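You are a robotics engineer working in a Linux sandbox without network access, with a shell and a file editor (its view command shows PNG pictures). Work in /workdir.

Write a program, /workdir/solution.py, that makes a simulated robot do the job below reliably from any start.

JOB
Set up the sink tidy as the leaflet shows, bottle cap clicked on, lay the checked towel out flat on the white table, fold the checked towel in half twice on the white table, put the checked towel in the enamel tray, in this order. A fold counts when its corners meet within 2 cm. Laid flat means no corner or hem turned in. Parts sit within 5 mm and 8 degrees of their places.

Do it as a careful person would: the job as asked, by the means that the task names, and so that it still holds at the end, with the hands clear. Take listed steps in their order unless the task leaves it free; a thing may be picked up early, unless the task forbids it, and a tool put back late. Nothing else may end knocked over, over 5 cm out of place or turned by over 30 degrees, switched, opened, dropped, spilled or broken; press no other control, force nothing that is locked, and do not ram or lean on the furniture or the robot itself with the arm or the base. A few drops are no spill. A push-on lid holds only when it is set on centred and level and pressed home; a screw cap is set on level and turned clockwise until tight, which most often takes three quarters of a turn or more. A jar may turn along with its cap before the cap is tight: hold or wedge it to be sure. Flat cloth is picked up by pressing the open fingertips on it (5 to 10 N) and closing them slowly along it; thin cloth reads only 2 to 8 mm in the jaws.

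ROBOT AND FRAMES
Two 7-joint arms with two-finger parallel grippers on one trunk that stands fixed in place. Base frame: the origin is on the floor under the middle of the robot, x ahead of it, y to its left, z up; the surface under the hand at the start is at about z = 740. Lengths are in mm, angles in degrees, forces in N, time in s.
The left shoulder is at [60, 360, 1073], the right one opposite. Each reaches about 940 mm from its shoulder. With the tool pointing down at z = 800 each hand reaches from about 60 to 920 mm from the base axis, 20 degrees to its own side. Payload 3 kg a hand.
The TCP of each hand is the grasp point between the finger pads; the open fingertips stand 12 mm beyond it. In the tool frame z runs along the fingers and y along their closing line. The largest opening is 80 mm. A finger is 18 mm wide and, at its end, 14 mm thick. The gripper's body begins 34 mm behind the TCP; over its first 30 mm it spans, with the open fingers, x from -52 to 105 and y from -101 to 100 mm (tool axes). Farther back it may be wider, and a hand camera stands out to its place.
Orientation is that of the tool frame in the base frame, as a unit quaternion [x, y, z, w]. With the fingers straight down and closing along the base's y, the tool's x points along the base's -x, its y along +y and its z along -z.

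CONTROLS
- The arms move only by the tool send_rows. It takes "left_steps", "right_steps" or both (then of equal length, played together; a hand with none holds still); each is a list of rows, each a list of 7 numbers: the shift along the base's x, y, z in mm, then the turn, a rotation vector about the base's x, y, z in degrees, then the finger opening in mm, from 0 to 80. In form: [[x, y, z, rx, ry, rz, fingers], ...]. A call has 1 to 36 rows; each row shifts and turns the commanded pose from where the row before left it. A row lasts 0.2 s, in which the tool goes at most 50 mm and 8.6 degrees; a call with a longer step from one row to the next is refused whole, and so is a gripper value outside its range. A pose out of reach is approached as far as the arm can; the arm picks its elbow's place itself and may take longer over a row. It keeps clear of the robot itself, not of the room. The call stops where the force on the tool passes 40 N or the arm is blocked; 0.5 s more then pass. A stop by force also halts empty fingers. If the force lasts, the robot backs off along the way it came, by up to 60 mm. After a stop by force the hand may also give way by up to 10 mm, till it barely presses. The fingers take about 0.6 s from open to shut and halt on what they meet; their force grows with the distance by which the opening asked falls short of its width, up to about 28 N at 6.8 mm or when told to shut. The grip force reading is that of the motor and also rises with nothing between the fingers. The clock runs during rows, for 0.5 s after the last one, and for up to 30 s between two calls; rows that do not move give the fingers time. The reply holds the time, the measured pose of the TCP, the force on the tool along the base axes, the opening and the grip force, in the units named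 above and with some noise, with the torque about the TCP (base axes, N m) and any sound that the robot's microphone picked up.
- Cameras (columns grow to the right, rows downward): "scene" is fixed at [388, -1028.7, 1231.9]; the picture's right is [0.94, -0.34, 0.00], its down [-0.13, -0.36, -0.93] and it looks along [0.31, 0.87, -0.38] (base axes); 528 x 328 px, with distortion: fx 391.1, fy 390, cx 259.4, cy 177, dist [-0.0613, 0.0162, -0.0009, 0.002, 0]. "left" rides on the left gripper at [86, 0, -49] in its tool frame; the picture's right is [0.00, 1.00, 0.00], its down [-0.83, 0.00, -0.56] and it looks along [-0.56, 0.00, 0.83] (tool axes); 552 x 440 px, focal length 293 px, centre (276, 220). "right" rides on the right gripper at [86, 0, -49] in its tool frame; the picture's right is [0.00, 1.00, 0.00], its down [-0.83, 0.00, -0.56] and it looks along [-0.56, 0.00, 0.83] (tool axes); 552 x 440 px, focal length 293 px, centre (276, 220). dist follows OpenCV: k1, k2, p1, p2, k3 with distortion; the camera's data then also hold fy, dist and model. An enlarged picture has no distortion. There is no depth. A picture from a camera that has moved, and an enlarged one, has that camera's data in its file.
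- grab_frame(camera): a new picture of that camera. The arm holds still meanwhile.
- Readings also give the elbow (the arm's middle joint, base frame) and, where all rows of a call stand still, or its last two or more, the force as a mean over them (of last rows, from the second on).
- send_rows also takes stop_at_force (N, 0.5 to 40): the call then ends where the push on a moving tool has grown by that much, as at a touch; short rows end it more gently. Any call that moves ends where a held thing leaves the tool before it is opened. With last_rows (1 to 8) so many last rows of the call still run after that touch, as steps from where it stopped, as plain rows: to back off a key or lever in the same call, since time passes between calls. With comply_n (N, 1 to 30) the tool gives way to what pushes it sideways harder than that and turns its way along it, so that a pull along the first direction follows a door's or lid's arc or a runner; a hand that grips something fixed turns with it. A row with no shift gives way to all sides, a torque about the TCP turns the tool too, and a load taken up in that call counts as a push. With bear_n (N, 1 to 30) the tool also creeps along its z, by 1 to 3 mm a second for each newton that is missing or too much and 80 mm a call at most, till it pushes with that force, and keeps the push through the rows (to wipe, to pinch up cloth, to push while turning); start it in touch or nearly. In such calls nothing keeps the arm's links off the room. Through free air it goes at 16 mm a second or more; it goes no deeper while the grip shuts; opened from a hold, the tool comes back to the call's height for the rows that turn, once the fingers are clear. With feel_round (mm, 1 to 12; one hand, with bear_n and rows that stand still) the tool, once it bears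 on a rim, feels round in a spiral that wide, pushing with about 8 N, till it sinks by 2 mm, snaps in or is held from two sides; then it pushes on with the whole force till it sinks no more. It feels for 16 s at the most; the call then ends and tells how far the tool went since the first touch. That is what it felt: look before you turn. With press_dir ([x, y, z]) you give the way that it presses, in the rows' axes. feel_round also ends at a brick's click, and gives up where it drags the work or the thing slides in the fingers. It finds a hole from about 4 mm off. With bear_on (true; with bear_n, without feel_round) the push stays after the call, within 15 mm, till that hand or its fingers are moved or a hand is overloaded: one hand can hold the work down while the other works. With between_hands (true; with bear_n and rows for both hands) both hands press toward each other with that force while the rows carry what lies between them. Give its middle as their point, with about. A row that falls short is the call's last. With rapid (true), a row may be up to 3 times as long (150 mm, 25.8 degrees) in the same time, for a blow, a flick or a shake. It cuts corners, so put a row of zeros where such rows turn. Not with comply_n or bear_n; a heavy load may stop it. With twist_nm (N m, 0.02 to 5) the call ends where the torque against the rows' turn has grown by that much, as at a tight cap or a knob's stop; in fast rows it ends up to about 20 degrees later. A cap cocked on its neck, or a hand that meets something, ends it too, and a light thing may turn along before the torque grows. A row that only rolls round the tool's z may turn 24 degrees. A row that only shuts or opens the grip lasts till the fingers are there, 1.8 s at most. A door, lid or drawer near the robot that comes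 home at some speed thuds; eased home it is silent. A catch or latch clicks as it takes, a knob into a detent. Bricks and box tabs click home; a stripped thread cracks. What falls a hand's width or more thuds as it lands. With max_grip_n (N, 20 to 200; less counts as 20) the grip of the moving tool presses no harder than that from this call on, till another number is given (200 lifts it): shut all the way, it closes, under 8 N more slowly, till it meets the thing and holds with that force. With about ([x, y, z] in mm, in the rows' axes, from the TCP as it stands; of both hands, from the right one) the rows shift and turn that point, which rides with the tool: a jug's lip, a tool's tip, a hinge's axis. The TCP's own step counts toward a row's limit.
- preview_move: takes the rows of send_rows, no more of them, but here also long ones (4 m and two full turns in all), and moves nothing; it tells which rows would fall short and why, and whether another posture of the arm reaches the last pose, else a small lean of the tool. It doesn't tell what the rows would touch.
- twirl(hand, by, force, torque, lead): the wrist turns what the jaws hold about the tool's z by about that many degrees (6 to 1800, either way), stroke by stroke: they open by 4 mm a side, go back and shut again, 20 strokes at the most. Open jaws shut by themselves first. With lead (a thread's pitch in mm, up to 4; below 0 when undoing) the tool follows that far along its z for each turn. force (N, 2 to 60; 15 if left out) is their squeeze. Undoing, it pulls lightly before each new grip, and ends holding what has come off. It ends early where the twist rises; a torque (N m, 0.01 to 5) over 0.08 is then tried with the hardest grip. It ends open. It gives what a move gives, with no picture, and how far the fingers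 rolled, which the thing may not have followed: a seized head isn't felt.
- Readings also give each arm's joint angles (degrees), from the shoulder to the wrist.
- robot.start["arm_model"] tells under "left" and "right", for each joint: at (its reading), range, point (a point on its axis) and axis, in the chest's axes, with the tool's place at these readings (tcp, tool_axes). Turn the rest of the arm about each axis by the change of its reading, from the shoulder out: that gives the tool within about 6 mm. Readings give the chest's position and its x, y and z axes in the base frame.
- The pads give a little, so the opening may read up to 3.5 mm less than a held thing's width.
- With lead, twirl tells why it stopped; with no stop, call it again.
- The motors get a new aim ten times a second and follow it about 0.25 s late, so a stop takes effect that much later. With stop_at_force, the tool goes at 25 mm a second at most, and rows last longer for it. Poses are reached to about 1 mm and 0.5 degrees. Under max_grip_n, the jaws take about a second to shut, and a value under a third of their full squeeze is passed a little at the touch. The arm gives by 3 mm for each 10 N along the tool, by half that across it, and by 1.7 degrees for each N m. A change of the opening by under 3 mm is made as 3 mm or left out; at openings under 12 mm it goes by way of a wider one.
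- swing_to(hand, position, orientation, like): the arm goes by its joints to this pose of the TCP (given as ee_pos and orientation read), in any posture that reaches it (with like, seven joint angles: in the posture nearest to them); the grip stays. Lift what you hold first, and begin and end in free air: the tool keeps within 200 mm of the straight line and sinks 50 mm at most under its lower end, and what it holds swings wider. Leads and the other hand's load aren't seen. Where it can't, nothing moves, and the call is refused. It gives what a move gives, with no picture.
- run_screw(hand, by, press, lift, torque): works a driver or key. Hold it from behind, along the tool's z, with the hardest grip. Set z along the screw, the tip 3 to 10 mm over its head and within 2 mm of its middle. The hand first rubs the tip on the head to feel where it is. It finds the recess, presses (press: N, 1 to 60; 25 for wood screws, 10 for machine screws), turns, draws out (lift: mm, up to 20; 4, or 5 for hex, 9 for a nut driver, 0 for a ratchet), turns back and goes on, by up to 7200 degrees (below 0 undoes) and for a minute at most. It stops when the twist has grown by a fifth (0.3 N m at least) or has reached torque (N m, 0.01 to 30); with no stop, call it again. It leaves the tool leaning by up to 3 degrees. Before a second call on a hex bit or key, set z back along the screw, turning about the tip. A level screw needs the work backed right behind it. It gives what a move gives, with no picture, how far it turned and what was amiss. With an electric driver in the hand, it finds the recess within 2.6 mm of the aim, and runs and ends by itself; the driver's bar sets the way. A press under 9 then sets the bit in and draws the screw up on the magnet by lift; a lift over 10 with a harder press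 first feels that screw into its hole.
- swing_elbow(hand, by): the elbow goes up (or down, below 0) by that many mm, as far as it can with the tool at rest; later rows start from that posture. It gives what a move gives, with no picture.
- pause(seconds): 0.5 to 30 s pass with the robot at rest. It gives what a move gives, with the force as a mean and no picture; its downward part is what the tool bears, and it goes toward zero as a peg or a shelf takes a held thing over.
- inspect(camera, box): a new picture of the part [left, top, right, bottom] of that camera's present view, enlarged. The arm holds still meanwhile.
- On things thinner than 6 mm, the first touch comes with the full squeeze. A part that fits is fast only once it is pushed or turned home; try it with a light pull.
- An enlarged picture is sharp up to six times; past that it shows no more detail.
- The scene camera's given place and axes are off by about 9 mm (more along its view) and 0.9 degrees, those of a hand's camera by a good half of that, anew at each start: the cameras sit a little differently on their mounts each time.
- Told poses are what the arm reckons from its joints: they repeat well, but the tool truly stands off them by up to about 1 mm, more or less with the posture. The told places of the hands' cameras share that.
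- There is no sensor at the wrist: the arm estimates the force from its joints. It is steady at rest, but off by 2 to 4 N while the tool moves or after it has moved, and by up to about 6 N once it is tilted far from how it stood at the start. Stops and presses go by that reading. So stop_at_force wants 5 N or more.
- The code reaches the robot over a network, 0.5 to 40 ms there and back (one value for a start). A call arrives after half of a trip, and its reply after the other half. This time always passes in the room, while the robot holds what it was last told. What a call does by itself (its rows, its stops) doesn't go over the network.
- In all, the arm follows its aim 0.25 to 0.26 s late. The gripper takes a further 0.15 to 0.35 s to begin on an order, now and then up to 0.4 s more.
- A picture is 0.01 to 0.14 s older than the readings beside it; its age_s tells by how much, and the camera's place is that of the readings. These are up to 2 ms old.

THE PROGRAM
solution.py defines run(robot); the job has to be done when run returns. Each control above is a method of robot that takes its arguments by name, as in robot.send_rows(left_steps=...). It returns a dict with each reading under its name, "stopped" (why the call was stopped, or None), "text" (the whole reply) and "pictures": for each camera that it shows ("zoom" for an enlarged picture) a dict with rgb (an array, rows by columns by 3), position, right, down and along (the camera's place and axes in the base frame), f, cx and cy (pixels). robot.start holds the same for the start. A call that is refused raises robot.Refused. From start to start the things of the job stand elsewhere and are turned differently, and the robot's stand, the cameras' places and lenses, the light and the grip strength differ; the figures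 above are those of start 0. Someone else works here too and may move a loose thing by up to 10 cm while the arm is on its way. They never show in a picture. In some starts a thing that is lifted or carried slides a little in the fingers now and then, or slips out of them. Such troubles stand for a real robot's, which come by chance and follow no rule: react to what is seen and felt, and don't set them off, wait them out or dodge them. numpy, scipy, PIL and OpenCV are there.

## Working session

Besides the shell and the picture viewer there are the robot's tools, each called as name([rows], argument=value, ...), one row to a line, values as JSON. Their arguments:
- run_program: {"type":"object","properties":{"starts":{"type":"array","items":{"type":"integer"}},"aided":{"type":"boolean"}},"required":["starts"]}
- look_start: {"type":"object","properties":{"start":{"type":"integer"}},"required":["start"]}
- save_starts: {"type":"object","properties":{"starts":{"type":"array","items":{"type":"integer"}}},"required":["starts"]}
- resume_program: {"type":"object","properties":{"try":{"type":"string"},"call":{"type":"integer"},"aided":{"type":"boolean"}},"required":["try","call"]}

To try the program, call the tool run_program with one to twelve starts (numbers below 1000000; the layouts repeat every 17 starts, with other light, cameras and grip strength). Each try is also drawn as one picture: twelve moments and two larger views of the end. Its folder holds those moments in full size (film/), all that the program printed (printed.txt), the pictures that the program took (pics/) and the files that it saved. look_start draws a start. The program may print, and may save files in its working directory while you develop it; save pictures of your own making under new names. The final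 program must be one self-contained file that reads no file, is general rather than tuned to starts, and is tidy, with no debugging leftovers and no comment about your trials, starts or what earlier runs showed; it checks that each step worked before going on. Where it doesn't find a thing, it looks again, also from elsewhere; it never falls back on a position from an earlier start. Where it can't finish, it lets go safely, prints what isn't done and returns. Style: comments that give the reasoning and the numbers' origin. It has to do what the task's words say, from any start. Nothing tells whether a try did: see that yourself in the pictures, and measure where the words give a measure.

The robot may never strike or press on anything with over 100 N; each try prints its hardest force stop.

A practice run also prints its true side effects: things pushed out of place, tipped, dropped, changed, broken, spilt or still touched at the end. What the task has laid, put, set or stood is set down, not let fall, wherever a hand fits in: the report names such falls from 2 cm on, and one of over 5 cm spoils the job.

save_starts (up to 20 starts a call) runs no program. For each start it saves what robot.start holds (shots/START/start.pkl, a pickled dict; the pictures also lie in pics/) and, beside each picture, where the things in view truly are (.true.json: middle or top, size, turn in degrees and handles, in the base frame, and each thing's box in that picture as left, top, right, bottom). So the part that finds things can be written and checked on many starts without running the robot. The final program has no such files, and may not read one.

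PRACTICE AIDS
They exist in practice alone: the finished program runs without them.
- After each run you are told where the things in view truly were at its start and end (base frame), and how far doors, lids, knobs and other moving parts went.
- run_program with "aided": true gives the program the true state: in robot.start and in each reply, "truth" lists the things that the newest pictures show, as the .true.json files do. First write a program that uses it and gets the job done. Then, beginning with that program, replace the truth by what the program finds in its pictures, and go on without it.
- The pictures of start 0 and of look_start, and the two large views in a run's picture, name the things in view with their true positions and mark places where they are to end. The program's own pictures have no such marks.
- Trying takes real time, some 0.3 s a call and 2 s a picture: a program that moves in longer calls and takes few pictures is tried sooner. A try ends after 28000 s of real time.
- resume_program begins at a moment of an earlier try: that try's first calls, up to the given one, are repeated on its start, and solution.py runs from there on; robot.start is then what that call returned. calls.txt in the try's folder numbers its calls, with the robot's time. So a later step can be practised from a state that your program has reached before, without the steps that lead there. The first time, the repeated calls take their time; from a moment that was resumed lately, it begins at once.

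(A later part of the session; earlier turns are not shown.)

```bash
cd /workdir; cat dev/h1.py
```

```text
def pinch(rig, goals, layers=1):
    hands = list(goals)
    for h in hands: rig.grip[h] = goals[h][1]
    at = lambda z: {h: np.r_[goals[h][0][:2], z, goals[h][0][3:]] for h in hands}
    rig.move(at(820), {**at(795), 'step': 13})
    zero = {h: rig.force(h)[2] for h in hands}
    rig.move({**at(753 + 3 * layers), 'step': 11})
    done = set(); hist = []
    for k in range(12):
        lack = {h: goals[h][2] - (rig.force(h)[2] - zero[h]) for h in hands}; hist.append([round(float(goals[h][2] - v), 1) for h, v in lack.items()])
        done |= {h for h in hands if lack[h] < 0.5}
        if len(done) == len(hands): break
        rig.move({h: rig.aim[h] - np.r_[0, 0, np.clip((lack[h] + 1) / 3.3, 0.7, 2.5), 0, 0, 0] for h in hands if h not in done})
    z = {h: rig.aim[h][2] for h in hands}
    rig.jaws(hands, [0], max_grip_n=20)
    rig.move({**{h: rig.aim[h] + [0, 0, 20, 0, 0, 0] for h in hands}, 'step': 10}, max_grip_n=200)
    log('   pinch', hist[-2:], np.round(list(z.values()), 1), [rig.width(h) for h in hands])
    return z if min(rig.width(h) for h in hands) > 0.9 else None
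def take(rig, goals, tag, layers=1, inward=None):
    rig.grip.update({h: 60 for h in goals})
    rig.move({h: np.r_[rig.aim[h][:2], max(rig.aim[h][2], 960), rig.aim[h][3:]] for h in goals}, {h: leaned(h, np.r_[g[0][:2], 960, g[0][3:]]) for h, g in goals.items()})
    for h in goals: rig.unwind(h)
    rig.move({h: g[0] for h, g in goals.items()})
    for k in range(3):
        for h in goals: see(rig, h, tag)
        z = pinch(rig, goals, layers)
        if z: return z
        print('miss', tag, end='; ')
        miss = [h for h in goals if rig.width(h) <= 0.9]
        rig.shift(list(goals), (0, 0, -16), 9); rig.jaws(list(goals), [40])
        for h in miss: goals[h][0][:2] += 7 * unit(inward - goals[h][0][:2])
        rig.shift(list(goals), (0, 0, 100))
    raise GiveUp('miss ' + tag)
def let_go(rig, z, gap, push=None):
    rig.move({**{h: np.r_[rig.aim[h][:2], z[h] + gap, rig.aim[h][3:]] for h in z}, 'step': 4}); say(rig, 'down')
    rig.jaws(list(z), [40 if push is None else 24])
    if push is not None: rig.shift(list(z), (*push, 4), 8)
    rig.shift(list(z), (0, 0, 30), 15); rig.shift(list(z), (0, 0, 170))
def overview(rig, xy, name, height=2):
    rig.grip.update(left=80, right=80)
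    rig.move({'left': viewpoint('left', np.r_[xy, TABLE], 470, 0, (20, 12, 4, -4, -12), {}), 'right': pose((480, -380), 1060, 45)})
    for h in HANDS: rig.unwind(h)
    c = Cloth(see(rig, 'left', name), height); t = tw(rig, name)
    log('   cloth', c.area, c.checks, c.whole, c.size.round(), round(c.turn), [c.corner(*s).tolist() for s in ((-1, -1), (1, -1), (1, 1), (-1, 1))])
    return c, t
def gaps(c): return [round(float(np.linalg.norm(c[i] - c[j]))) for i, j in ((0, 1), (3, 2), (0, 3), (1, 2), (0, 2), (1, 3))]
def slide(rig, to):
    t = W['tray']; p = t[:2] + 116 * heading(t[3]); h = 'left'; rig.grip[h] = 24
    travel(rig, h, pose(p, 900, t[3] + 90)); rig.unwind(h); see(rig, h, 'tray_hover')
    rig.move({h: pose(p, 800, t[3] + 90)}, {h: pose(p, 766, t[3] + 90), 'step': 17})
    rig.jaws([h], [0]); rig.shift([h], (*(to - t[:2]), 0), 22)
    rig.jaws([h], [24]); rig.shift([h], (0, 0, 200)); see(rig, h, 'tray_slid'); log('   tray', W['tray'], to, t[3])
def pair(xy, z, half, turn, step, twist=(0, 0)):
    d = half * heading(turn)
    return {'left': leaned('left', pose(xy + d, z, turn - 180 + twist[0])), 'right': leaned('right', pose(xy - d, z, turn + twist[1])), 'step': step}
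def spread(rig, c, end, front, yc, opening):
    G = {}
    for h, side in (('left', 1), ('right', -1)):
        p = c.corner(end, side) - end * (opening / 2 + 6) * c.ahead
        while True:
            p = c.spot_along(p, side * c.left, opening)
            if in_reach(h, pose(p, 750, c.turn - side * 90)): break
            p = p - end * 4 * c.ahead
        G[h] = (leaned(h, pose(p, 870, c.turn - side * 90)), opening, 7)
    flap = max((c.corner(end, s) - G[h][0][:2]) @ c.ahead * end for h, s in (('left', 1), ('right', -1)))
    for h in G: G[h][0][4:] = 0
    z = take(rig, G, 'corner', 1, c.middle)
    half = max(170, np.linalg.norm(G['left'][0][:2] - G['right'][0][:2]) / 2 - 10)
    two = lambda x, z, step: pair(np.array([x, yc]), z, half, 90, step)
    rig.shift(HANDS, (-20 * end, 0, 50), 20)
    hem = front - 15 if end > 0 else front + 365
    stop = front + 360 - flap if end > 0 else front + 18 + flap
    rig.move(two(hem + 130 * end, 1080, 30), two(hem, 1120, 25))
    half = 245
    st = rig.move(two(hem, 1120, 5), stop_at_force=8); say(rig, 'stretched')
    half = (rig.measured('left')[1] - rig.measured('right')[1]) / 2 - (6 if st else 2)
    rig.move(two(hem, 1020 if end > 0 else 1070, 25), two(stop - 100 * end, 825, 25), two(stop - 5 * end, 775 + flap, 18), two(stop - 20 * end, 762, 10), two(stop, 759, 8))
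    let_go(rig, z, 2)
    return flap
def towel(rig, V):
    front = TRUTH['white table']['top'][0] - 365
    left = rect(W['tidy'], (156, 110), W['tidy'][3])[:, 1].max()
    yc = max(left + 355, 100)
    home = W['tray'].copy()
    rig.go('right', pose((480, -380), 1060, 45))
    views = orbit(rig, 'left', home[:3] + [0, 0, 28], 400, 4, 'tray_orbit', (20, 10, 30, 0), 120)
    p, q = fit('tray', home, views, {}, (0, 1, 3), (16, 9, 4, 2.5, 2, 2), MOUNT['left']); log('  calib', p - home, q, MOUNT['left'])
    need = yc + 290 - rect(home, (235, 320), home[3])[:, 1].min()
    if need > 0: slide(rig, home[:2] + [0, need])
    c, t = overview(rig, np.array(TRUTH['checked towel']['corners']).mean(0)[:2], 'pleated')
    for k in range(4):
        flap = spread(rig, c, 1 if k % 2 == 0 else -1, front, yc, 40 if k == 0 else V['open'])
        c, t = overview(rig, np.array([front + 188, yc]), 'pass'); print('pass', round(flap), TRUTH['checked towel']['lies_open'], TRUTH['checked towel']['top_z'], c.area // 1000, c.checks, end='; ')
        if c.checks >= 138 and k >= V['least']: break
    f, n = (c.corner(1, 1) + c.corner(1, -1)) / 2, (c.corner(-1, 1) + c.corner(-1, -1)) / 2
    u = unit(f - n); a = bearing(u); f, n = c.spot_along(f, u, 40), c.spot_along(n, -u, 40)
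    half = np.linalg.norm(f - n) / 2; m = (f + n) / 2
    z = take(rig, {'left': (pose(f, 870, a - 180), 40, 7), 'right': (pose(n, 870, a), 40, 7)}, 'middle1', 1, m)
    x = front + 188; y0 = yc - 130; row = lambda y, z, step: pair(np.array([x, y]), z, half, 0, step)
    rig.move(pair(m, 830, half, a, 15), pair(m, 1030, half, a, 20), row(y0 - 5, 1030, 15)); snap(rig, 'scene', 'hang1'); log('   hang', gaps(tw(rig)))
    rig.move(row(y0, 1000, 12), row(y0 + 205, 790, 15), row(y0 + 245, 768, 8))
    let_go(rig, z, 10, (0, 18))
    c, t = overview(rig, np.array([x, y0 + 128]), 'fold1', 4); print('\nFOLD1', gaps(t)[2:4])
    l, r = (c.corner(1, 1) + c.corner(-1, 1)) / 2, (c.corner(1, -1) + c.corner(-1, -1)) / 2
    v = unit(l - r); a = bearing(v); kind, opening, press, inset = V['hem']; tw_ = (0, 90 if kind == 'across' else 0)
    l = c.spot_along(l, v, 40, 12); r = c.spot_along(r, -v, opening, inset) if kind == 'along' else r - v * (c.edge(r, -v) - inset)
    half = np.linalg.norm(l - r) / 2; m = (l + r) / 2
    z = take(rig, {'left': (pose(l, 870, a - 180), 40, 8), 'right': (pose(r, 870, a + tw_[1], 0, V['roll']), opening, press)}, 'middle2', 2, m)
    x = front + 175; y0 = left + 70; row = lambda y, z, step: pair(np.array([x, y]), z, half, 0, step, tw_)
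    rig.move(pair(m, 830, half, a, 15, tw_)); see(rig, 'right', 'lifted')
    rig.move(pair(m, 960, half, a, 20, tw_), row(m[1], 960, 20), row(y0 - 5, 960, 15)); snap(rig, 'scene', 'hang2'); log('   hang', gaps(tw(rig)))
    rig.move(row(y0, 920, 12), row(y0 + 125, 795, 13), row(y0 + 160, 775, 8))
    let_go(rig, z, 14, (0, 18))
    c, t = overview(rig, np.array([x, y0 + 86]), 'fold2', 8); print('FOLD2', V['hem'], V['roll'], gaps(t))
    if max(gaps(t)) > 60: return
    slide(rig, np.array([front + 185, c.outline[:, 1].max() + 50 + 117 + 160 * abs(np.cos(np.radians(home[3])))]))
    f, n = c.corner(1, 1) - 14 * c.ahead, c.corner(-1, 1) + 14 * c.ahead
    f, n = (p + (c.edge(p, c.left) - V['load']) * c.left for p in (f, n))
    half = np.linalg.norm(f - n) / 2; m = (f + n) / 2; a = bearing(f - n)
    z = take(rig, {'left': (pose(f, 870, a - 180), 50, 10), 'right': (pose(n, 870, a), 50, 10)}, 'edge', 4, c.middle)
    t = W['tray']; b = t[3] + 90; v = heading(b + 90)
    rig.move(pair(m, 815, half, a, 12), pair(t[:2] - 110 * v, 830, half, b, 14), pair(t[:2] + 60 * v, 820, half, b, 14), pair(t[:2] + 80 * v, 785, half, b, 8))
    snap(rig, 'scene', 'hang3')
    let_go(rig, z, 16, (0, 0))
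    c, t = overview(rig, t[:2], 'loaded', 12); print('LOADED', gaps(t), TRUTH['checked towel']['top_z'])
    slide(rig, home[:2]); overview(rig, home[:2], 'end', 12)
HEM = [('along', 80, 10, 12), ('along', 60, 20, 12), ('along', 80, 20, 12), ('across', 50, 10, 5), ('across', 70, 14, 14), ('across', 40, 14, 10)]
TIDYX = [501, 646, 609, 547, 568, 578, 513, 502, 617, 607, 581, 556, 569, 422, 651, 461, 671]
ORDER = [1, 3, 4, 6, 7, 8, 9, 11, 12, 13, 15, 16, 0, 2, 5, 10, 14]
def run(robot):
    rig = Rig(robot); truth(rig)
    try:
        rig.move({'left': pose((540, 380), 1120, 0, 20), 'right': pose((520, -340), 1120, 0, 20)})
        see(rig, 'right', 'survey'); see(rig, 'left', 'survey')
        rig.move({'left': pose((660, 260), 1100, 0, 12), 'right': pose((680, -340), 1100, 0, 12)})
        see(rig, 'right', 'survey'); see(rig, 'left', 'survey')
        k = ORDER.index(TIDYX.index(int(W['tidy'][0])))
        V = {'hem': HEM[k % 6], 'roll': 3 if k >= 6 and k % 6 > 2 else 0, 'open': 40 if k % 2 else 30, 'least': k % 3 == 0, 'load': 5 if k < 6 else 14}
        rig.go('left', pose((480, 420), 1080, 0))
        assemble(rig)
        towel(rig, V)
    except GiveUp as e: print('GAVE UP', e)
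```

```bash
cd /workdir; cat dev/h0.py src/c1_shapes.py src/c2_view.py src/c4_cloth.py src/d_plan.py src/z_dbg.py dev/lib.py dev/pk.py
```

```text
NAMES = {'tidy': 'sink tidy', 'sponge': 'dish sponge', 'cup': 'brush cup', 'brush': 'pot brush', 'bottle': 'soap bottle', 'cap': 'bottle cap', 'tray': 'enamel tray', 'leaflet': 'sink tidy leaflet'}
W = {}
def see(rig, hand, tag):
    view = View(snap(rig, hand, tag), rig.width(hand), MOUNT[hand])
    for k, n in NAMES.items():
        for t in rig.state['truth']:
            if t['name'] != n: continue
            p = np.array([*t['centre'][:2], t['foot_top_z'][0], t['yaw'], 0, 0], float)
            if k == 'leaflet': p[:2] -= 96 * heading(p[3] + 90)
            if k in W and np.linalg.norm(p[:2] - W[k][:2]) > 6 and not tag.startswith(k): log('   MOVED', k, W[k], p, tag)
            if t['tilt'] > 2: log('   TILT', k, t['tilt'], tag)
            W[k] = p
    truth(rig)
    return view
MOUNT = {h: np.zeros(6) for h in HANDS}
SEAT = {'sponge': (0, 36, 6), 'cup': (-39, -16, 6), 'brush': (-39, -16, 10), 'bottle': (39, -16, 6), 'cap': (39, -16, 106)}
GRIP = {'sponge': (54, 45, 36), 'cup': (62, 76, 64), 'brush': (90, 56, 44), 'bottle': (112, 48, 40), 'cap': (16, 54, 44)}
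ENTRY = {'sponge': 32, 'cup': 32, 'brush': 72, 'bottle': 32, 'cap': 120}
def seat(name):
    t = W['tidy']; x, y, z = SEAT[name]
    return np.r_[t[:2] + x * heading(t[3]) + y * heading(t[3] + 90), TABLE + z, t[3], 0, 0]
def others(*names): return {k: v for k, v in W.items() if k not in names}
def plan(name):
    h = 'right'; src, dst = W[name], seat(name); height, wide, narrow = GRIP[name]
    flat = name == 'sponge'
    def best(place, opening, yaws, rolls, pitch, along):
        xy = place[:2] + along * heading(place[3]); mid = middle_yaw(h, xy)
        P = np.array([pose(xy, place[2] + height, wrap(place[3] + y, mid), pitch, r) for y in yaws for r in rolls])
        c = np.minimum(clearance(P, hand_points(opening), others(name)), 16)
        ok = np.array([in_reach(h, p) and in_reach(h, p + [0, 0, 130, 0, 0, 0]) for p in P])
        off = np.abs(P[:, 3] - mid)
        s = np.where(ok, c, -999) - np.abs(P[:, 3] - mid + 30) / 60 - np.maximum(off - 145, 0) / 3 - np.abs(P[:, 5]) / 4
        if flat: s -= np.abs(wrap(P[:, 3] - place[3], 0, 180)) / 5
        return s.max(), P[s.argmax()], c[s.argmax()]
    plans = []
    around = np.arange(0, 360, 10)
    for pitch in (0, 12, -12, 22, 32):
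        for along in (0, -22, 22) if flat else (0,):
            for yaw in (0, 180) if flat else around if name == 'bottle' else (None,):
                if yaw is None: a, b = best(src, wide, around, [0], pitch, 0), best(dst, narrow, around, [0], pitch, 0)
                else:
                    a = best(src, wide, yaw + np.array([0, -10, 10, -20, 20] if flat else [0]), (0, -9, 9, -18, 18) if flat else [0], pitch, along)
                    b = best(dst, narrow, [yaw], [0], pitch, along)
                plans.append((min(a[0], b[0]) + 0.2 * max(a[0], b[0]) - abs(pitch) * 0.2 - abs(along) / 8, a[1], b[1], a[2], b[2], along))
    best = max(plans, key=lambda p: p[0])
    log('  plan', name, np.round(best[1]), np.round(best[2]), np.round(best[3:], 1))
    return best[1:3]
def travel(rig, hand, goal, load=None, skip=(), step=45):
    start = rig.aim[hand]; pts = hand_points(max(rig.grip[hand], 40))
    if load is not None: pts = np.vstack([pts, load])
    for z in np.arange(max(start[2], goal[2]), 1125, 15):
        a, b = start.copy(), goal.copy(); a[2] = b[2] = z
        way = np.linspace(a, b, 14)
        if clearance(way[1:-1], pts, others(*skip)).min() > (6 if load is not None else 20): break
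    return rig.move({hand: a, 'step': step}, {hand: b, 'step': step}, {hand: goal, 'step': step})
def orbit(rig, hand, target, distance, count, tag, pitches=(0, 15, -12, 30, 42), spread=135):
    c = [viewpoint(hand, target, distance, y, pitches, W) for y in middle_yaw(hand, target) + np.arange(-spread, spread + 1, 15)]
    c = [p for p in c if p is not None]
    idx = np.unique(np.linspace(0, len(c) - 1, count).round().astype(int))
    if abs(c[-1][3] - rig.aim[hand][3]) < abs(c[0][3] - rig.aim[hand][3]): idx = idx[::-1]
    rig.grip[hand] = 80; views = []
    for i in idx: travel(rig, hand, c[i]); rig.unwind(hand); views.append(see(rig, hand, tag))
    return views
def assemble(rig):
    h = 'right'
    V = orbit(rig, h, W['tidy'][:3] + [0, 0, 32], 240, 4, 'tidy_orbit'); fit('tidy', W['tidy'], V, others('tidy'), (0, 1, 3), (16, 9, 4, 2.5, 2, 2), MOUNT[h])
    for name in SEAT:
        orbit(rig, h, W[name][:3] + [0, 0, 40], 230, 3, name + '_orbit', (-12, 0, 15, 30, 42) if name == 'bottle' else (0, 15, -12, 30, 42), 120)
        A, B = plan(name); height, wide, narrow = GRIP[name]
        rig.grip[h] = wide
        travel(rig, h, A + [0, 0, 70, 0, 0, 0]); see(rig, h, name + '_hover')
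        if np.linalg.norm(W[name][:2] - A[:2]) > 2:
            A, B = plan(name); travel(rig, h, A + [0, 0, 70, 0, 0, 0])
        rig.move({h: A + [0, 0, 20, 0, 0, 0], 'step': 25}, {h: A, 'step': 10}); see(rig, h, name + '_open')
        rig.jaws([h], [19 if name == 'sponge' else 0]); say(rig, name + ' gripped', [h]); see(rig, h, name + '_shut')
        r = PROFILES[name][0][0] if name in PROFILES else 0
        foot = np.array([[*(r * heading(a)), 0] for a in range(0, 360, 30)]) if r else grid([-42, 0, 42], [-12, 12], [0]) @ Rotation.from_euler('z', W['tidy'][3], degrees=True).as_matrix().T
        load = attitude(B).inv().apply(foot + np.r_[seat(name)[:2] - B[:2], -height])
        if A[5]: rig.go(h, A + [0, 0, 25, 0, 0, 0], 15)
        over = B.copy(); over[2] = TABLE + ENTRY[name] + 9 + height
        travel(rig, h, over, load, (name,), 30); see(rig, h, name + '_over'); say(rig, 'over', [h])
        err = seat(name) - W[name]; log('   error', err[:2].round(1), round(wrap(err[3])), 'z', W[name][2] - rig.aim[h][2] + height)
        if np.abs(err[:2]).max() > 1.2: B[:2] += err[:2]; over[:2] += err[:2]; rig.go(h, over)
        if name == 'cap':
            rig.go(h, B - [0, 0, 12, 0, 0, 0], 2, stop_at_force=8); say(rig, 'touch', [h])
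            st = rig.shift([h], (0, 0, -14), 1.5, stop_at_force=28); say(rig, 'pressed', [h]); log(rig.state['text'][-300:])
        else:
            rig.go(h, B - [0, 0, 3, 0, 0, 0], 4, stop_at_force=8); say(rig, f'in (want {B[2]})', [h])
        see(rig, h, name + '_in')
        rig.jaws([h], [narrow]); rig.go(h, np.r_[rig.aim[h][:2], 945, rig.aim[h][3:]]); see(rig, h, name + '_done')
        err = seat(name) - W[name]; log('   SEATED', name, err[:3].round(1).tolist(), round(wrap(err[3])))
        if np.abs(err[:3]).max() > 3: print('BAD', name, err[:3].round())

# A thing's place is (x, y, z of its foot, yaw, pitch, roll). Round things are given by their outline
# (radius, height) from the foot up, the others by length, width and height.
PROFILES = {
    'cup': [(26.8, 0), (26.8, 66)],
    'brush': [(19.5, 0), (20, 16), (21, 34), (18, 37), (9, 46), (9, 72), (14.7, 84), (14.5, 95), (11, 100), (4, 101)],
    'bottle': [(26.3, 0), (26.5, 83.5), (10.7, 100), (10.7, 114)],
    'cap': [(14.4, 0), (14.6, 13), (13, 17), (4.5, 19), (4.5, 27)]}
BLOCKS = {'tidy': (156, 110, 32), 'sponge': (84, 22.4, 57.4), 'tray': (235, 320, 28)}
HOLES, HOLE_RADIUS = ((-39, -16), (39, -16)), 28.0
CUP_BORE = 25.7
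SLOT, SLOT_SIZE = (0, 36), (88, 25.5)
LEAFLET_LEAN = 0.5  # mm back for each mm up


def axes_of(place):
    return Rotation.from_euler('ZYX', place[3:], degrees=True).as_matrix()


def to_base(place, points):
    return points @ axes_of(place).T + place[:3]


def to_own(place, points):
    return (points - place[:3]) @ axes_of(place)


def grid(xs, ys, zs):
    return np.array(np.meshgrid(xs, ys, zs)).reshape(3, -1).T


def circle(count):
    return heading(np.arange(count) * 360 / count).T


def distance_to(name, place, points):
    """Signed distances of points from a thing."""
    x, y, up = np.moveaxis(to_own(place, points), -1, 0)
    if name in PROFILES:
        outline = np.array(PROFILES[name], float)
        chain = np.vstack([[0, 0], outline, [0, outline[-1, 1]]])
        out = np.hypot(x, y)
        gaps = []
        for (r, h), (dr, dh) in zip(chain, np.diff(chain, axis=0)):
            share = np.clip(((out - r) * dr + (up - h) * dh) / (dr * dr + dh * dh), 0, 1)
            gaps.append(np.hypot(out - r - share * dr, up - h - share * dh))
        inside = out < np.interp(up, outline[:, 1], outline[:, 0], left=0, right=0)
        return np.min(gaps, axis=0) * np.where(inside, -1, 1)
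    if name == 'leaflet':  # its place is the middle of its lower edge; an A3 sheet
        beyond = np.array([np.abs(x) - 210, (LEAFLET_LEAN * up - y) * 0.9, up - 265])
    else:
        length, width, top = BLOCKS[name]
        beyond = np.array([np.abs(x) - length / 2, np.abs(y) - width / 2, np.abs(up - top / 2) - top / 2])
    return np.linalg.norm(np.maximum(beyond, 0), axis=0) + np.minimum(beyond.max(axis=0), 0)


def line_edge(start, end, margin):
    """Rows of (point, direction) along a straight edge, its ends left out."""
    start, end = np.array(start, float), np.array(end, float)
    length = np.linalg.norm(end - start)
    way = (end - start) / length
    return [np.r_[start + s * way, way] for s in np.arange(margin, length - margin + 0.1, max(3, length / 40))]


def ring_edge(middle, radius, height, directions):
    return [np.r_[middle + radius * d, height, -d[1], d[0], 0] for d in directions]


def frame_edges(middle, size, height):
    corners = [np.r_[np.add(middle, np.multiply(size, sign) / 2), height]
               for sign in ((-1, -1), (1, -1), (1, 1), (-1, 1))]
    return [row for k in range(4) for row in line_edge(corners[k - 1], corners[k], 4)]


def block_outline(size, eye, margin):
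    """The edges of a box between a face that the eye sees and one that it does not."""
    middle, half = np.array([0, 0, size[2] / 2]), np.array(size) / 2
    rows = []
    for along, a, b in ((0, 1, 2), (1, 2, 0), (2, 0, 1)):
        for sign_a, sign_b in ((-1, -1), (-1, 1), (1, -1), (1, 1)):
            if (sign_a * (eye - middle)[a] > half[a]) != (sign_b * (eye - middle)[b] > half[b]):
                ends = np.tile(half, (2, 1))
                ends[:, [a, b]] *= sign_a, sign_b
                ends[0, along] *= -1
                rows += line_edge(*(ends + middle), margin)
    return rows


def round_outline(profile, eye):
    """Where the lines of sight graze a turned thing: on its flanks, and on the rings where flanks meet."""
    outline = np.array(profile, float)
    steps = np.diff(outline, axis=0)
    normals = np.vstack([[0, -1], [unit(np.array([dh, -dr])) for dr, dh in steps], [0, 1]])
    rows = []
    for start, step, (out, up) in zip(outline, steps, normals[1:]):
        count = int(np.ceil(np.linalg.norm(step) / 4))
        for radius, height in start + np.outer((np.arange(count) + 0.5) / count, step):
            cosine = (radius - up * (eye[2] - height) / out) / max(np.hypot(*eye[:2]), 1e-6)
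            for side in (-1, 1) if abs(cosine) < 1 else ():
                d = heading(bearing(eye) + side * np.degrees(np.arccos(cosine)))
                rows.append(np.r_[radius * d, height, unit(np.r_[step[0] * d, step[1]])])
    for k, (radius, height) in enumerate(outline):
        around = circle(int(radius * 2.2))
        seen = [out * (around @ eye[:2] - radius) + up * (eye[2] - height) > 0 for out, up in normals[k:k + 2]]
        if normals[k + 1, 1] > normals[k, 1]:
            rows += ring_edge(np.zeros(2), radius, height, around[seen[0] != seen[1]])
    return rows


def edges_of(name, eye):
    """Rows of (point, direction), in the thing's frame, of the edges that show from the eye."""
    if name == 'tidy':
        length, width, top = BLOCKS[name]
        rows = frame_edges((0, 0), (length, width), top) + frame_edges(SLOT, SLOT_SIZE, top)
        rows += [row for hole in HOLES for row in ring_edge(np.array(hole), HOLE_RADIUS, top, circle(48))]
    elif name in BLOCKS:
        rows = block_outline(BLOCKS[name], eye, 25 if name == 'tray' else 5)
    else:
        rows = round_outline(PROFILES[name], eye)
    if name == 'cup':  # the rim's inner edge shows far better than its outer one
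        top = PROFILES[name][-1][1]
        rows = [row for row in rows if row[2] < top] + ring_edge(np.zeros(2), CUP_BORE, top, circle(60))
    return np.array(rows)
class View:
    """A picture of a hand's camera."""

    def __init__(self, picture, opening, mount):
        self.rgb = picture['rgb'].astype(np.float32)
        self.focal, self.centre = picture['f'], np.array([picture['cx'], picture['cy']]) - 0.5
        self.told_eye = np.array(picture['position'], float)
        self.told_axes = np.array([picture['right'], picture['down'], picture['along']], float).T
        self.tone = np.log(cv2.GaussianBlur(self.rgb, (0, 0), 0.7) + 40)
        self.colours = {}
        self.correct(mount)
        self.free = self.outside_fingers(opening)

    def correct(self, mount):
        """The mount is the camera's true shift (mm) and turn (degrees) from its told place, in its own axes."""
        self.eye = self.told_eye + self.told_axes @ mount[:3]
        self.axes = self.told_axes @ Rotation.from_rotvec(mount[3:], degrees=True).as_matrix()

    def project(self, points):
        seen = (points - self.eye) @ self.axes
        return seen[..., :2] / np.maximum(seen[..., 2:], 1) * self.focal + self.centre

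    def rays(self, pixels):
        return np.c_[(pixels - self.centre) / self.focal, np.ones(len(pixels))] @ self.axes.T

    def outside_fingers(self, opening):
        free = np.ones(self.rgb.shape[:2], np.float32)
        free[:3] = free[-3:] = free[:, :3] = free[:, -3:] = 0
        for side in (-1, 1):
            finger = np.vstack([grid([-11, 11], side * (opening / 2 + np.array([-1.5, 17])), [13, -12]),
                                grid([-14, 14], side * (opening / 2 + np.array([6, 42])), [-36])])
            hull = self.project(((finger - CAMERA_AT) @ CAMERA_AXES) @ self.told_axes.T + self.told_eye)
            cv2.fillConvexPoly(free, cv2.convexHull(hull.astype(np.int32)), 0)
        return free

    def shows(self, points, things):
        """Which points are in the picture, and hidden neither by the fingers nor by the things."""
        shown = sample(self.free, self.project(points)[None])[0] > 0.99
        toward = self.eye - points
        toward /= np.linalg.norm(toward, axis=1, keepdims=True)
        sight = points[:, None] + toward[:, None] * np.arange(7, 150, 5)[:, None]
        for name, (place, margin) in things.items():
            shown &= distance_to(name, place, sight).min(axis=1) > margin
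        return shown

    def colour(self, name):
        """How much each pixel has the named colour (0 to 1), with the table taken as white."""
        if name not in self.colours:
            smooth = cv2.GaussianBlur(self.rgb, (0, 0), 0.6)
            bright = smooth.sum(axis=2)
            white = np.median(smooth[bright >= np.percentile(bright, 70)], axis=0)
            red, green, blue = np.moveaxis(smooth / white, -1, 0)
            total = red + green + blue + 0.08
            excess = {'red': np.minimum(red - green - 0.13 * total, red - green - 2 * (green - blue)) / total * 8,
                      'blue': ((blue - red) / total - 0.04) * 20}[name]
            self.colours[name] = np.clip(excess + 0.5, 0, 1).astype(np.float32)
        return self.colours[name]

    def contrast(self, pixels, normals):
        """How sharply the colour changes across the normals, at the pixels."""
        return np.linalg.norm(sample(self.tone, pixels + 0.6 * normals) - sample(self.tone, pixels - 0.6 * normals),
                              axis=-1)


def sample(image, pixels):
    pixels = pixels.astype(np.float32)
    return cv2.remap(image, pixels[..., 0], pixels[..., 1], cv2.INTER_LINEAR)


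def match_edges(view, name, place, others, span):
    """Pairs the thing's edge points with the picture's edges. A wide span looks for one shift of the whole
    outline, a narrow one searches across each edge. Gives rows of (own point, pixel, normal, contrast)."""
    edges = edges_of(name, to_own(place, view.eye))
    points = to_base(place, edges[:, :3])
    shown = view.shows(points, {**{other: (at, 2.0) for other, at in others.items()}, name: (place, -0.8)})
    if shown.sum() < 8:
        return np.empty((0, 8))
    edges, points = edges[shown], points[shown]
    pixels = view.project(points)
    along = view.project(points + edges[:, 3:] @ axes_of(place).T) - pixels
    along /= np.linalg.norm(along, axis=1, keepdims=True) + 1e-9
    normals = along[:, ::-1] * [1, -1]
    if span > 6:
        shifts = grid(*[np.arange(-span, span + 1)] * 2, [0])[:, :2]
        score = np.sqrt(view.contrast(pixels[:, None] + shifts, normals[:, None])).mean(axis=0)
        return np.c_[edges[:, :3], pixels + shifts[score.argmax()], normals, np.ones(len(pixels))]
    offsets = np.arange(-span - 0.5, span + 0.6, 0.5)
    across = pixels[:, None] + offsets[:, None] * normals[:, None]
    contrast = sum(view.contrast(across + k * along[:, None], normals[:, None]) for k in (-1.2, 0, 1.2)) / 3
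    before, at, after = contrast[:, :-2], contrast[:, 1:-1], contrast[:, 2:]
    peaks = np.where((at > before) & (at >= after), at * np.exp(-(offsets[1:-1] / span) ** 2), 0)
    best = np.arange(len(peaks)), peaks.argmax(axis=1)
    fine = 0.25 * (before - after)[best] / np.minimum((before - 2 * at + after)[best], -1e-6)
    found = pixels + (offsets[1:-1][best[1]] + np.clip(fine, -0.3, 0.3))[:, None] * normals
    return np.c_[edges[:, :3], found, normals, np.where(peaks[best] > 0, at[best], 0)]


def fit(name, place, views, others, free, spans=(9, 4, 2.5, 2), mount=None):
    """Fits the free components of a thing's place to the edges in the views, and the camera's mount if one
    is given (it is changed in place). Gives the place and the share of the outline that was met."""
    place, free = place.copy(), list(free)
    for span in spans:
        matches = [match_edges(view, name, place, others, span) for view in views]
        weights = np.minimum(np.concatenate(matches)[:, 7] / 0.25, 1)
        if len(weights) < 15:
            return place, 0.0
        first = place[free]

        def misses(values):
            place[free] = values[:len(free)]
            if mount is not None:
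                mount[:] = values[len(free):]
                for view in views:
                    view.correct(mount)
            return np.concatenate([((view.project(to_base(place, m[:, :3])) - m[:, 3:5]) * m[:, 5:7]).sum(axis=1)
                                   for view, m in zip(views, matches)])

        def cost(values):
            miss = misses(values)
            # The small terms hold what the pictures leave open; mounts are off by about 3 mm and 0.3 degrees.
            return np.r_[weights * miss / (1 + (miss / (0.25 * span)) ** 2) ** 0.25,
                         (values[:len(free)] - first) * 0.02,
                         values[len(free):] / np.repeat([3, 0.3], 3) if mount is not None else []]

        miss = misses(least_squares(cost, np.r_[first, mount if mount is not None else []], max_nfev=15).x)
    return place, float(np.mean((np.abs(miss) < 1.3) & (weights > 0.25)))
class Cloth:
    """The towel's outline on the table, as a map with one cell for each mm."""
    ORIGIN, SHAPE = np.array([150, -450]), (900, 1250)

    def __init__(self, view, height=2):
        cells = np.dstack([*(np.indices(self.SHAPE) + self.ORIGIN[:, None, None]), np.full(self.SHAPE, TABLE + height)])
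        pixels = view.project(cells)
        self.seen = sample(view.free, pixels) > 0.99
        red = ((sample(view.colour('red'), pixels) > 0.5) & self.seen).astype(np.uint8)
        red = cv2.morphologyEx(red, cv2.MORPH_OPEN, np.ones((3, 3), np.uint8))
        # The pale stripes between the red checks are 12 mm wide.
        whole = cv2.morphologyEx(red, cv2.MORPH_CLOSE, cv2.getStructuringElement(cv2.MORPH_ELLIPSE, (31, 31)))
        outlines = cv2.findContours(whole, cv2.RETR_EXTERNAL, cv2.CHAIN_APPROX_NONE)[0]
        self.mask = np.zeros(self.SHAPE, np.uint8)
        self.area = 0
        if outlines:
            outline = max(outlines, key=cv2.contourArea)
            cv2.fillPoly(self.mask, [outline], 1)
            self.area = int(self.mask.sum())
            self.outline = (outline[:, 0, ::-1] + self.ORIGIN).astype(float)
            self.middle = np.array(ndimage.center_of_mass(self.mask)) + self.ORIGIN
            self.checks = cv2.connectedComponents(red & self.mask)[0] - 1
            self.whole = self.seen[cv2.dilate(self.mask, np.ones((7, 7), np.uint8)) > 0].all()
            self.turn = wrap(-cv2.minAreaRect(outline)[2], 0, 90)
            self.ahead, self.left = heading(self.turn), heading(self.turn + 90)
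            self.size = np.ptp(self.outline @ np.c_[self.ahead, self.left], axis=0)

    def corner(self, ahead, left):
        """The corner on the far (1) or near (-1), and the left (1) or right (-1) side."""
        return self.outline[np.argmax(self.outline @ (ahead * self.ahead + left * self.left))]

    def covers(self, points):
        cells = np.clip(np.round(points - self.ORIGIN).astype(int), 0, np.subtract(self.SHAPE, 1))
        return self.mask[cells[..., 0], cells[..., 1]] > 0

    def edge(self, near, outward):
        """How far the cloth reaches beyond a point near its edge (below 0: it ends before the point)."""
        steps = np.arange(-70, 70)
        on = self.covers(near + np.outer(steps, outward))
        return steps[on][-1] if on.any() else steps[0]

    def spot_along(self, near, outward, opening, inset=10):
        """Where fingers that close along the edge stand with both tips on the cloth."""
        along = np.array([-outward[1], outward[0]])
        reach = min(self.edge(near + side * (opening / 2 + 2) * along, outward) for side in (-1, 0, 1))
        return near + (reach - inset) * outward
def hand_points(opening):
    """Points on the lower side of the fingers, the body, the camera and the wrist, in the tool frame."""
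    half = opening / 2
    return np.vstack([
        grid([-9, 0, 9], [-half - 14, -half, half, half + 14], [12]),
        grid([-10, 10], [-half - 26, half + 26], [-14]),
        grid(np.linspace(-42, 36, 7), np.linspace(-101, 101, 17), [-34]),
        grid([-52, 36], np.linspace(-104, 104, 9), [-64, -110]),
        grid(np.linspace(48, 105, 6), [-20, 0, 20], [-34, -64]),
        *[np.c_[62 * circle(12), np.full(12, z)] for z in (-150, -200, -250)]])


def clearance(poses, points, things):
    """The least distance of tool-frame points from the things, for each of the poses."""
    poses = np.atleast_2d(poses)
    turned = (Rotation.from_euler('ZYX', poses[:, 3:], degrees=True) * FINGERS_DOWN).as_matrix()
    placed = np.einsum('nij,pj->npi', turned, points) + poses[:, None, :3]
    return np.min([placed[..., 2].min(axis=1) * 0 + 999] + [distance_to(name, place, placed).min(axis=1) for name, place in things.items()], axis=0)


def in_reach(hand, at):
    """The elbow must be neither stretched nor folded up, and the last joint off its stops."""
    return 250 < np.linalg.norm(wrist_of(hand, at)) < 704 and abs(at[3] - middle_yaw(hand, at)) < 160


def leaned(hand, at):
    """The pose, with the fingers tipped toward or away from the shoulder as far as reaching it takes."""
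    turn = heading(bearing(at[:2] - SHOULDER[hand]) - at[3])
    for lean in sorted(range(-40, 41, 4), key=abs):
        tipped = at + np.r_[0, 0, 0, 0, -lean * turn[0], lean * turn[1]]
        if in_reach(hand, tipped):
            return tipped
    return at


def viewpoint(hand, target, distance, yaw, pitches, things):
    """A pose whose camera has the target in the middle of the part of its picture that is above the fingers."""
    sight = CAMERA_AT + distance * CAMERA_AXES @ unit(np.array([0, -0.22, 1]))
    for pitch in pitches:
        at = pose((0, 0), 0, yaw, pitch)
        at[:3] = target - attitude(at).apply(sight)
        if in_reach(hand, at) and clearance(at, hand_points(80), things)[0] > 18:
            return at
    return None
import pickle
def log(*a):
    with open('log.txt', 'a') as f: print(*a, file=f)
class Dbg:
    n = 0
def snap(rig, cam, name=''):
    rep = rig.call('grab_frame', camera=cam)
    Dbg.n += 1
    if name: pickle.dump({'pic': rep['pictures'][cam], 'truth': rep.get('truth'), 'state': {k: v for k, v in rig.state.items() if k not in ('pictures', 'arm_model')}}, open(f'{Dbg.n:03d}_{name}.pkl', 'wb'))
    return rep['pictures'][cam]
TRUTH = {}
def truth(rig):
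    TRUTH.update({t['name']: t for t in rig.state.get('truth') or []})
    return TRUTH
def tw(rig, tag=''):
    t = truth(rig)['checked towel']
    log(f"  [{rig.state['time_s']:.0f}] towel {tag}", np.array(t['own_corners']).astype(int).tolist(), t['top_z'], t['lies_open'])
    return np.array(t['own_corners'])
def say(rig, tag, hands=HANDS):
    log(f"[{rig.state['time_s']:.0f}] {tag}:", '; '.join(f"{h[0]} p={rig.measured(h)[:3].round(1).tolist()} F={rig.force(h).tolist()} w={rig.width(h)}" for h in hands))
def rect(c, s, yaw):
    u, v = heading(yaw), heading(yaw + 90)
    return np.array([np.array(c[:2]) + i * s[0] / 2 * u + j * s[1] / 2 * v for i, j in ((-1, -1), (1, -1), (1, 1), (-1, 1))])
def near_far(c):
    c = c[:, :2]; o = np.argsort(c[:, 0]); n = c[o[:2]]; f = c[o[2:]]
    n = n[np.argsort(n[:, 1])]; f = f[np.argsort(f[:, 1])]
    return n[0], f[0], f[1], n[1]
import glob,pickle,os,sys,time
for f in ['a_head']+[os.path.basename(g)[:-3] for g in sorted(glob.glob('/workdir/src/c*.py'))]:
    exec(compile(open(f'/workdir/src/{f}.py').read(),f,'exec'))
np.set_printoptions(precision=2,suppress=True,linewidth=170)
NAMES = {'tidy': 'sink tidy', 'sponge': 'dish sponge', 'cup': 'brush cup', 'brush': 'pot brush', 'bottle': 'soap bottle', 'cap': 'bottle cap', 'tray': 'enamel tray', 'leaflet': 'sink tidy leaflet'}
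def load(pat, mounts=None):
    out=[]
    for f in sorted(glob.glob(pat)):
        d=pickle.load(open(f,'rb')); s=d['state']
        h=min(HANDS,key=lambda h:np.linalg.norm(np.subtract(s[h+'_ee_pos'],d['pic']['position'])))
        v=View(d['pic'],s[h+'_grip_width'],mounts[h] if mounts else np.zeros(6)); v.hand=h; v.file=f; v.state=s; v.T={}; v.truth={t['name']:t for t in d['truth'] or []}
        for k,n in NAMES.items():
            t=v.truth.get(n)
            if t:
                p=np.array([*t['centre'][:2],t['foot_top_z'][0],t['yaw'],0,0],float)
                if k=='leaflet': p[:2]-=96*heading(p[3]+90)
                v.T[k]=p
        out.append(v)
    return out
def draw(v,name,place,others={},zoom=3,size=130):
    e=edges_of(name,to_own(place,v.eye)); P=to_base(place,e[:,:3]); sh=v.shows(P,{**{o:(a,2.0) for o,a in others.items()},name:(place,-0.8)})
    p=v.project(P); c=(p.min(0)+p.max(0))/2-size/2
    M=np.array([[zoom,0,-c[0]*zoom],[0,zoom,-c[1]*zoom]])
    im=cv2.warpAffine(np.ascontiguousarray((v.rgb*(0.6+0.4*v.free[...,None]))[:,:,::-1]).astype(np.uint8),M,(int(size*zoom),)*2,flags=cv2.INTER_CUBIC)
    for q,s in zip((p-c)*zoom,sh):
        if s: cv2.circle(im,tuple(np.round(q).astype(int)),1,(255,0,255),-1)
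    return im
def show(ims,cols):
    ims=list(ims)
    while len(ims)%cols: ims.append(ims[0]*0)
    cv2.imwrite('/workdir/tmp/a.png',np.vstack([np.hstack(ims[i:i+cols]) for i in range(0,len(ims),cols)]))
def mounts_of(run):
    f=run+'/mounts.npy'
    if os.path.exists(f): return dict(zip(HANDS,np.load(f)))
    M={}
    for h,n in (('left','tray'),('right','tidy')):
        V=load(f'{run}/*_{n}_orbit.pkl'); M[h]=np.zeros(6)
        if not V: continue
        T={}; [T.update(v.T) for v in V]
        t0=time.process_time()
        p,q=fit(n,T[n]+[2,-2,0,1,0,0],V,{k:T[k] for k in T if k!=n},(0,1,3),(16,9,4,2.5,2,2),M[h])
        print(run,n,len(V),'err',(p-T[n])[[0,1,3]],'q',round(q,2),'mount',M[h],round(time.process_time()-t0,1))
    np.save(f,[M[h] for h in HANDS]); return M
import sys,glob,pickle,cv2,numpy as np,os
# usage: pk.py cols scale glob...
cols=int(sys.argv[1]); sc=float(sys.argv[2]); ims=[]
for g in sys.argv[3:]:
  for f in sorted(glob.glob(g)):
    im=pickle.load(open(f,'rb'))['pic']['rgb'][:,:,::-1] if f.endswith('pkl') else cv2.imread(f)
    c=np.zeros((440,552,3),np.uint8); h,w=min(440,im.shape[0]),min(552,im.shape[1]); c[:h,:w]=im[:h,:w]
    c=cv2.resize(c,None,fx=sc,fy=sc,interpolation=cv2.INTER_AREA if sc<1 else cv2.INTER_CUBIC)
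    cv2.putText(c,f.split('/')[1][4:]+' '+os.path.basename(f)[:-4],(5,14),0,0.45,(0,255,255),1); ims.append(c)
while len(ims)%cols: ims.append(ims[0]*0)
cv2.imwrite('tmp/a.png',np.vstack([np.hstack(ims[i:i+cols]) for i in range(0,len(ims),cols)]))
```

```bash
cd /workdir; for s in 1 3 4 6 7 8 9 11 12 13 15 16; do echo "== $s"; grep -E "calib|hang|^fold|STOP|SHORT" runs/019_start$s/log.txt | cut -c1-150 | awk 'NR<=9'; done
```

```text
== 1
   STOP stopped in row 4 (right hand): the held thing left the tool; the commanded pose is now the
   STOP stopped in row 10 (right hand): the force on the tool changed by as much as was asked; the
   STOP stopped in row 11 (right hand): the force on the tool changed by as much as was asked; the
   STOP stopped in row 20 (right hand): the force on the tool changed by as much as was asked; the
   STOP stopped in row 11 (right hand): the force on the tool changed by as much as was asked; the
   STOP stopped in row 14 (right hand): the force on the tool changed by as much as was asked; the
  calib [ 1.10053356  0.42274798  0.         -0.10806377  0.          0.        ] 1.0 [ 5.07359602  2.99372296 -8.2146271  -0.1721549   0.2703934   0.
   STOP stopped in row 11 (left hand): the force on the tool changed by as much as was asked; the 
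   STOP stopped in row 3 (left hand): the held thing left the tool; the commanded pose is now the 
== 3
   SHORT [303.0, -223.0, 945.0, 0.0, -12.0, 0.0] ["right hand 1 (row 1: the arm would meet the robot's body; short by 35.0 mm and 0.0 degrees)"]
   SHORT [463.0, -427.0, 944.0, -84.0, 0.0, 0.0] ["right hand 1 (row 1: the arm would meet the robot's body; short by 36.0 mm and 0.0 degrees)"]
   SHORT [463.0, -427.0, 944.0, 36.0, 0.0, 0.0] ['right hand 6 (row 6: joint 5, 6 at its end (1 is at the shoulder); short by 22.0 mm and 3.0 degree']
   STOP stopped in row 11 (right hand): the force on the tool changed by as much as was asked; the
   STOP stopped in row 20 (right hand): the force on the tool changed by as much as was asked; the
   STOP stopped in row 11 (right hand): the force on the tool changed by as much as was asked; the
   STOP stopped in row 14 (right hand): the force on the tool changed by as much as was asked; the
  calib [ 1.33151778 -0.69141331  0.         -0.26651445  0.          0.        ] 0.9201520912547528 [ 1.07295937  3.04739303 -4.66436613  0.06136463 
   STOP stopped in row 15 (right hand): the force on the tool changed by as much as was asked; the
== 4
   STOP stopped in row 9 (right hand): the force on the tool changed by as much as was asked; the 
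   STOP stopped in row 11 (right hand): the force on the tool changed by as much as was asked; the
   STOP stopped in row 20 (right hand): the force on the tool changed by as much as was asked; the
   STOP stopped in row 11 (right hand): the held thing left the tool; the commanded pose is now th
  calib [ 0.09736012 -2.0250612   0.          0.28157526  0.          0.        ] 0.9507575757575758 [ 6.89074347  1.74531072 -9.7567695   0.32759976 
   STOP stopped in row 17 (left hand): the force on the tool changed by as much as was asked; the 
   hang [353, 348, 21, 17, 369, 332]
   hang [36, 49, 19, 26, 53, 26]
== 6
   STOP stopped in row 11 (right hand): the force on the tool changed by as much as was asked; the
   STOP stopped in row 11 (right hand): the force on the tool changed by as much as was asked; the
   STOP stopped in row 20 (right hand): the force on the tool changed by as much as was asked; the
   STOP stopped in row 11 (right hand): the force on the tool changed by as much as was asked; the
   STOP stopped in row 14 (right hand): the force on the tool changed by as much as was asked; the
   STOP stopped in row 11 (right hand): the force on the tool changed by as much as was asked; the
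stopped in row 11 (right hand): the force on the tool changed by as much as was asked; the commanded pose now lies on the row's line, as far along as 
  calib [ 1.5868224  -0.69299979  0.          0.16200202  0.          0.        ] 0.9981060606060606 [ -4.67328454   8.14727136 -10.43910186  -0.20553
   STOP stopped in row 11 (right hand): the force on the tool changed by as much as was asked; the
== 7
   STOP stopped in row 11 (right hand): the force on the tool changed by as much as was asked; the
   STOP stopped in row 7 (right hand): the held thing left the tool; the commanded pose is now the
   STOP stopped in row 11 (right hand): the force on the tool changed by as much as was asked; the
   STOP stopped in row 14 (right hand): the force on the tool changed by as much as was asked; the
   STOP stopped in row 11 (right hand): the force on the tool changed by as much as was asked; the
stopped in row 11 (right hand): the force on the tool changed by as much as was asked; the commanded pose now lies on the row's line, as far along as 
  calib [ 0.94961799 -0.81421042  0.          0.19405567  0.          0.        ] 0.9620493358633776 [-1.49704227  2.07533745 -7.07841787 -0.27578529 
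   STOP stopped in row 16 (left hand): the force on the tool changed by as much as was asked; the 
   hang [341, 346, 8, 26, 354, 333]
== 8
   STOP stopped in row 11 (right hand): the force on the tool changed by as much as was asked; the
   STOP stopped in row 20 (right hand): the force on the tool changed by as much as was asked; the
   STOP stopped in row 11 (right hand): the force on the tool changed by as much as was asked; the
   STOP stopped in row 14 (right hand): the force on the tool changed by as much as was asked; the
  calib [-0.05676481 -0.8654761   0.         -0.10598063  0.          0.        ] 0.8996212121212122 [-3.47719696e+00 -1.40303063e+00 -9.25550848e+00 
   STOP stopped in row 17 (right hand): the force on the tool changed by as much as was asked; the
   STOP stopped in row 3 (left hand): the held thing left the tool; the commanded pose is now the 
   hang [348, 346, 47, 61, 393, 301]
   hang [65, 152, 29, 99, 154, 62]
== 9
   STOP stopped in row 11 (right hand): the force on the tool changed by as much as was asked; the
   STOP stopped in row 5 (right hand): the force on the tool changed by as much as was asked; the 
   STOP stopped in row 20 (right hand): the force on the tool changed by as much as was asked; the
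   STOP stopped in row 14 (right hand): the force on the tool changed by as much as was asked; the
  calib [ 0.76166365 -1.29269993  0.          0.09638562  0.          0.        ] 0.950381679389313 [  2.8533305    6.69582399 -10.4352068   -0.175903
   STOP stopped in row 12 (right hand): the force on the tool changed by as much as was asked; the
   STOP stopped in row 2 (left hand): the force on the tool passed its limit at 40 N (the readings
   STOP stopped in row 1 (left hand): the force on the tool passed its limit at 40 N (the readings
   STOP stopped in row 3 (left hand): the held thing left the tool; the commanded pose is now the 
== 11
   STOP stopped in row 11 (right hand): the force on the tool changed by as much as was asked; the
   STOP stopped in row 20 (right hand): the force on the tool changed by as much as was asked; the
   STOP stopped in row 11 (right hand): the force on the tool changed by as much as was asked; the
   STOP stopped in row 15 (right hand): the force on the tool changed by as much as was asked; the
   STOP stopped in row 11 (right hand): the force on the tool changed by as much as was asked; the
stopped in row 11 (right hand): the force on the tool changed by as much as was asked; the commanded pose now lies on the row's line, as far along as 
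  calib [ 0.92625021  0.45606647  0.         -0.24111557  0.          0.        ] 1.0 [-1.41414478 -0.24327132 -7.38757238 -0.0139969  -0.3496034  -0.
   hang [340, 346, 23, 30, 369, 317]
   STOP stopped in row 3 (left hand): the held thing left the tool; the commanded pose is now the 
== 12
   STOP stopped in row 11 (right hand): the force on the tool changed by as much as was asked; the
   STOP stopped in row 11 (right hand): the force on the tool changed by as much as was asked; the
   STOP stopped in row 20 (right hand): the force on the tool changed by as much as was asked; the
   STOP stopped in row 11 (right hand): the force on the tool changed by as much as was asked; the
   STOP stopped in row 14 (right hand): the force on the tool changed by as much as was asked; the
   STOP stopped in row 11 (right hand): the force on the tool changed by as much as was asked; the
stopped in row 11 (right hand): the force on the tool changed by as much as was asked; the commanded pose now lies on the row's line, as far along as 
  calib [ 0.56111097  0.55177827  0.         -0.31403042  0.          0.        ] 1.0 [-0.73076344  1.54880881 -4.55830791  0.19250369 -0.06688736 -0.
   STOP stopped in row 16 (left hand): the force on the tool changed by as much as was asked; the 
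== 13
   STOP stopped in row 11 (right hand): the force on the tool changed by as much as was asked; the
   STOP stopped in row 20 (right hand): the force on the tool changed by as much as was asked; the
   STOP stopped in row 11 (right hand): the force on the tool changed by as much as was asked; the
   STOP stopped in row 14 (right hand): the force on the tool changed by as much as was asked; the
   STOP stopped in row 9 (right hand): the force on the tool changed by as much as was asked; the 
stopped in row 9 (right hand): the force on the tool changed by as much as was asked; the commanded pose now lies on the row's line, as far along as t
  calib [ 1.66259459 -0.77692683  0.         -0.05112366  0.          0.        ] 0.9772727272727273 [ 4.07963507e+00  7.38940574e+00 -1.79200343e+01 
   STOP stopped in row 17 (left hand): the force on the tool changed by as much as was asked; the 
   STOP stopped in row 2 (right hand): the force on the tool passed its limit at 40 N (the reading
== 15
   STOP stopped in row 11 (right hand): the force on the tool changed by as much as was asked; the
   STOP stopped in row 11 (right hand): the force on the tool changed by as much as was asked; the
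   STOP stopped in row 20 (right hand): the force on the tool changed by as much as was asked; the
   STOP stopped in row 11 (right hand): the force on the tool changed by as much as was asked; the
   STOP stopped in row 14 (right hand): the force on the tool changed by as much as was asked; the
   STOP stopped in row 11 (right hand): the force on the tool changed by as much as was asked; the
stopped in row 11 (right hand): the force on the tool changed by as much as was asked; the commanded pose now lies on the row's line, as far along as 
  calib [-0.35276332 -0.76513486  0.          0.24177366  0.          0.        ] 0.9865642994241842 [ 3.33885615  6.02815147 -6.96416766 -0.07760911 
   STOP stopped in row 17 (left hand): the force on the tool changed by as much as was asked; the 
== 16
   STOP stopped in row 11 (right hand): the force on the tool changed by as much as was asked; the
   STOP stopped in row 20 (right hand): the force on the tool changed by as much as was asked; the
   STOP stopped in row 14 (right hand): the force on the tool changed by as much as was asked; the
  calib [ 0.80904677 -1.39486983  0.          0.21024841  0.          0.        ] 0.9559386973180076 [ 4.02030258e+00  7.18514049e+00 -5.08373828e+00 
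   STOP stopped in row 12 (right hand): the force on the tool changed by as much as was asked; the
   STOP stopped in row 2 (left hand): the force on the tool passed its limit at 40 N (the readings
   STOP stopped in row 2 (left hand): the force on the tool passed its limit at 40 N (the readings
   STOP stopped in row 1 (left hand): the force on the tool passed its limit at 40 N (the readings
   STOP stopped in row 2 (left hand): the force on the tool passed its limit at 40 N (the readings
```

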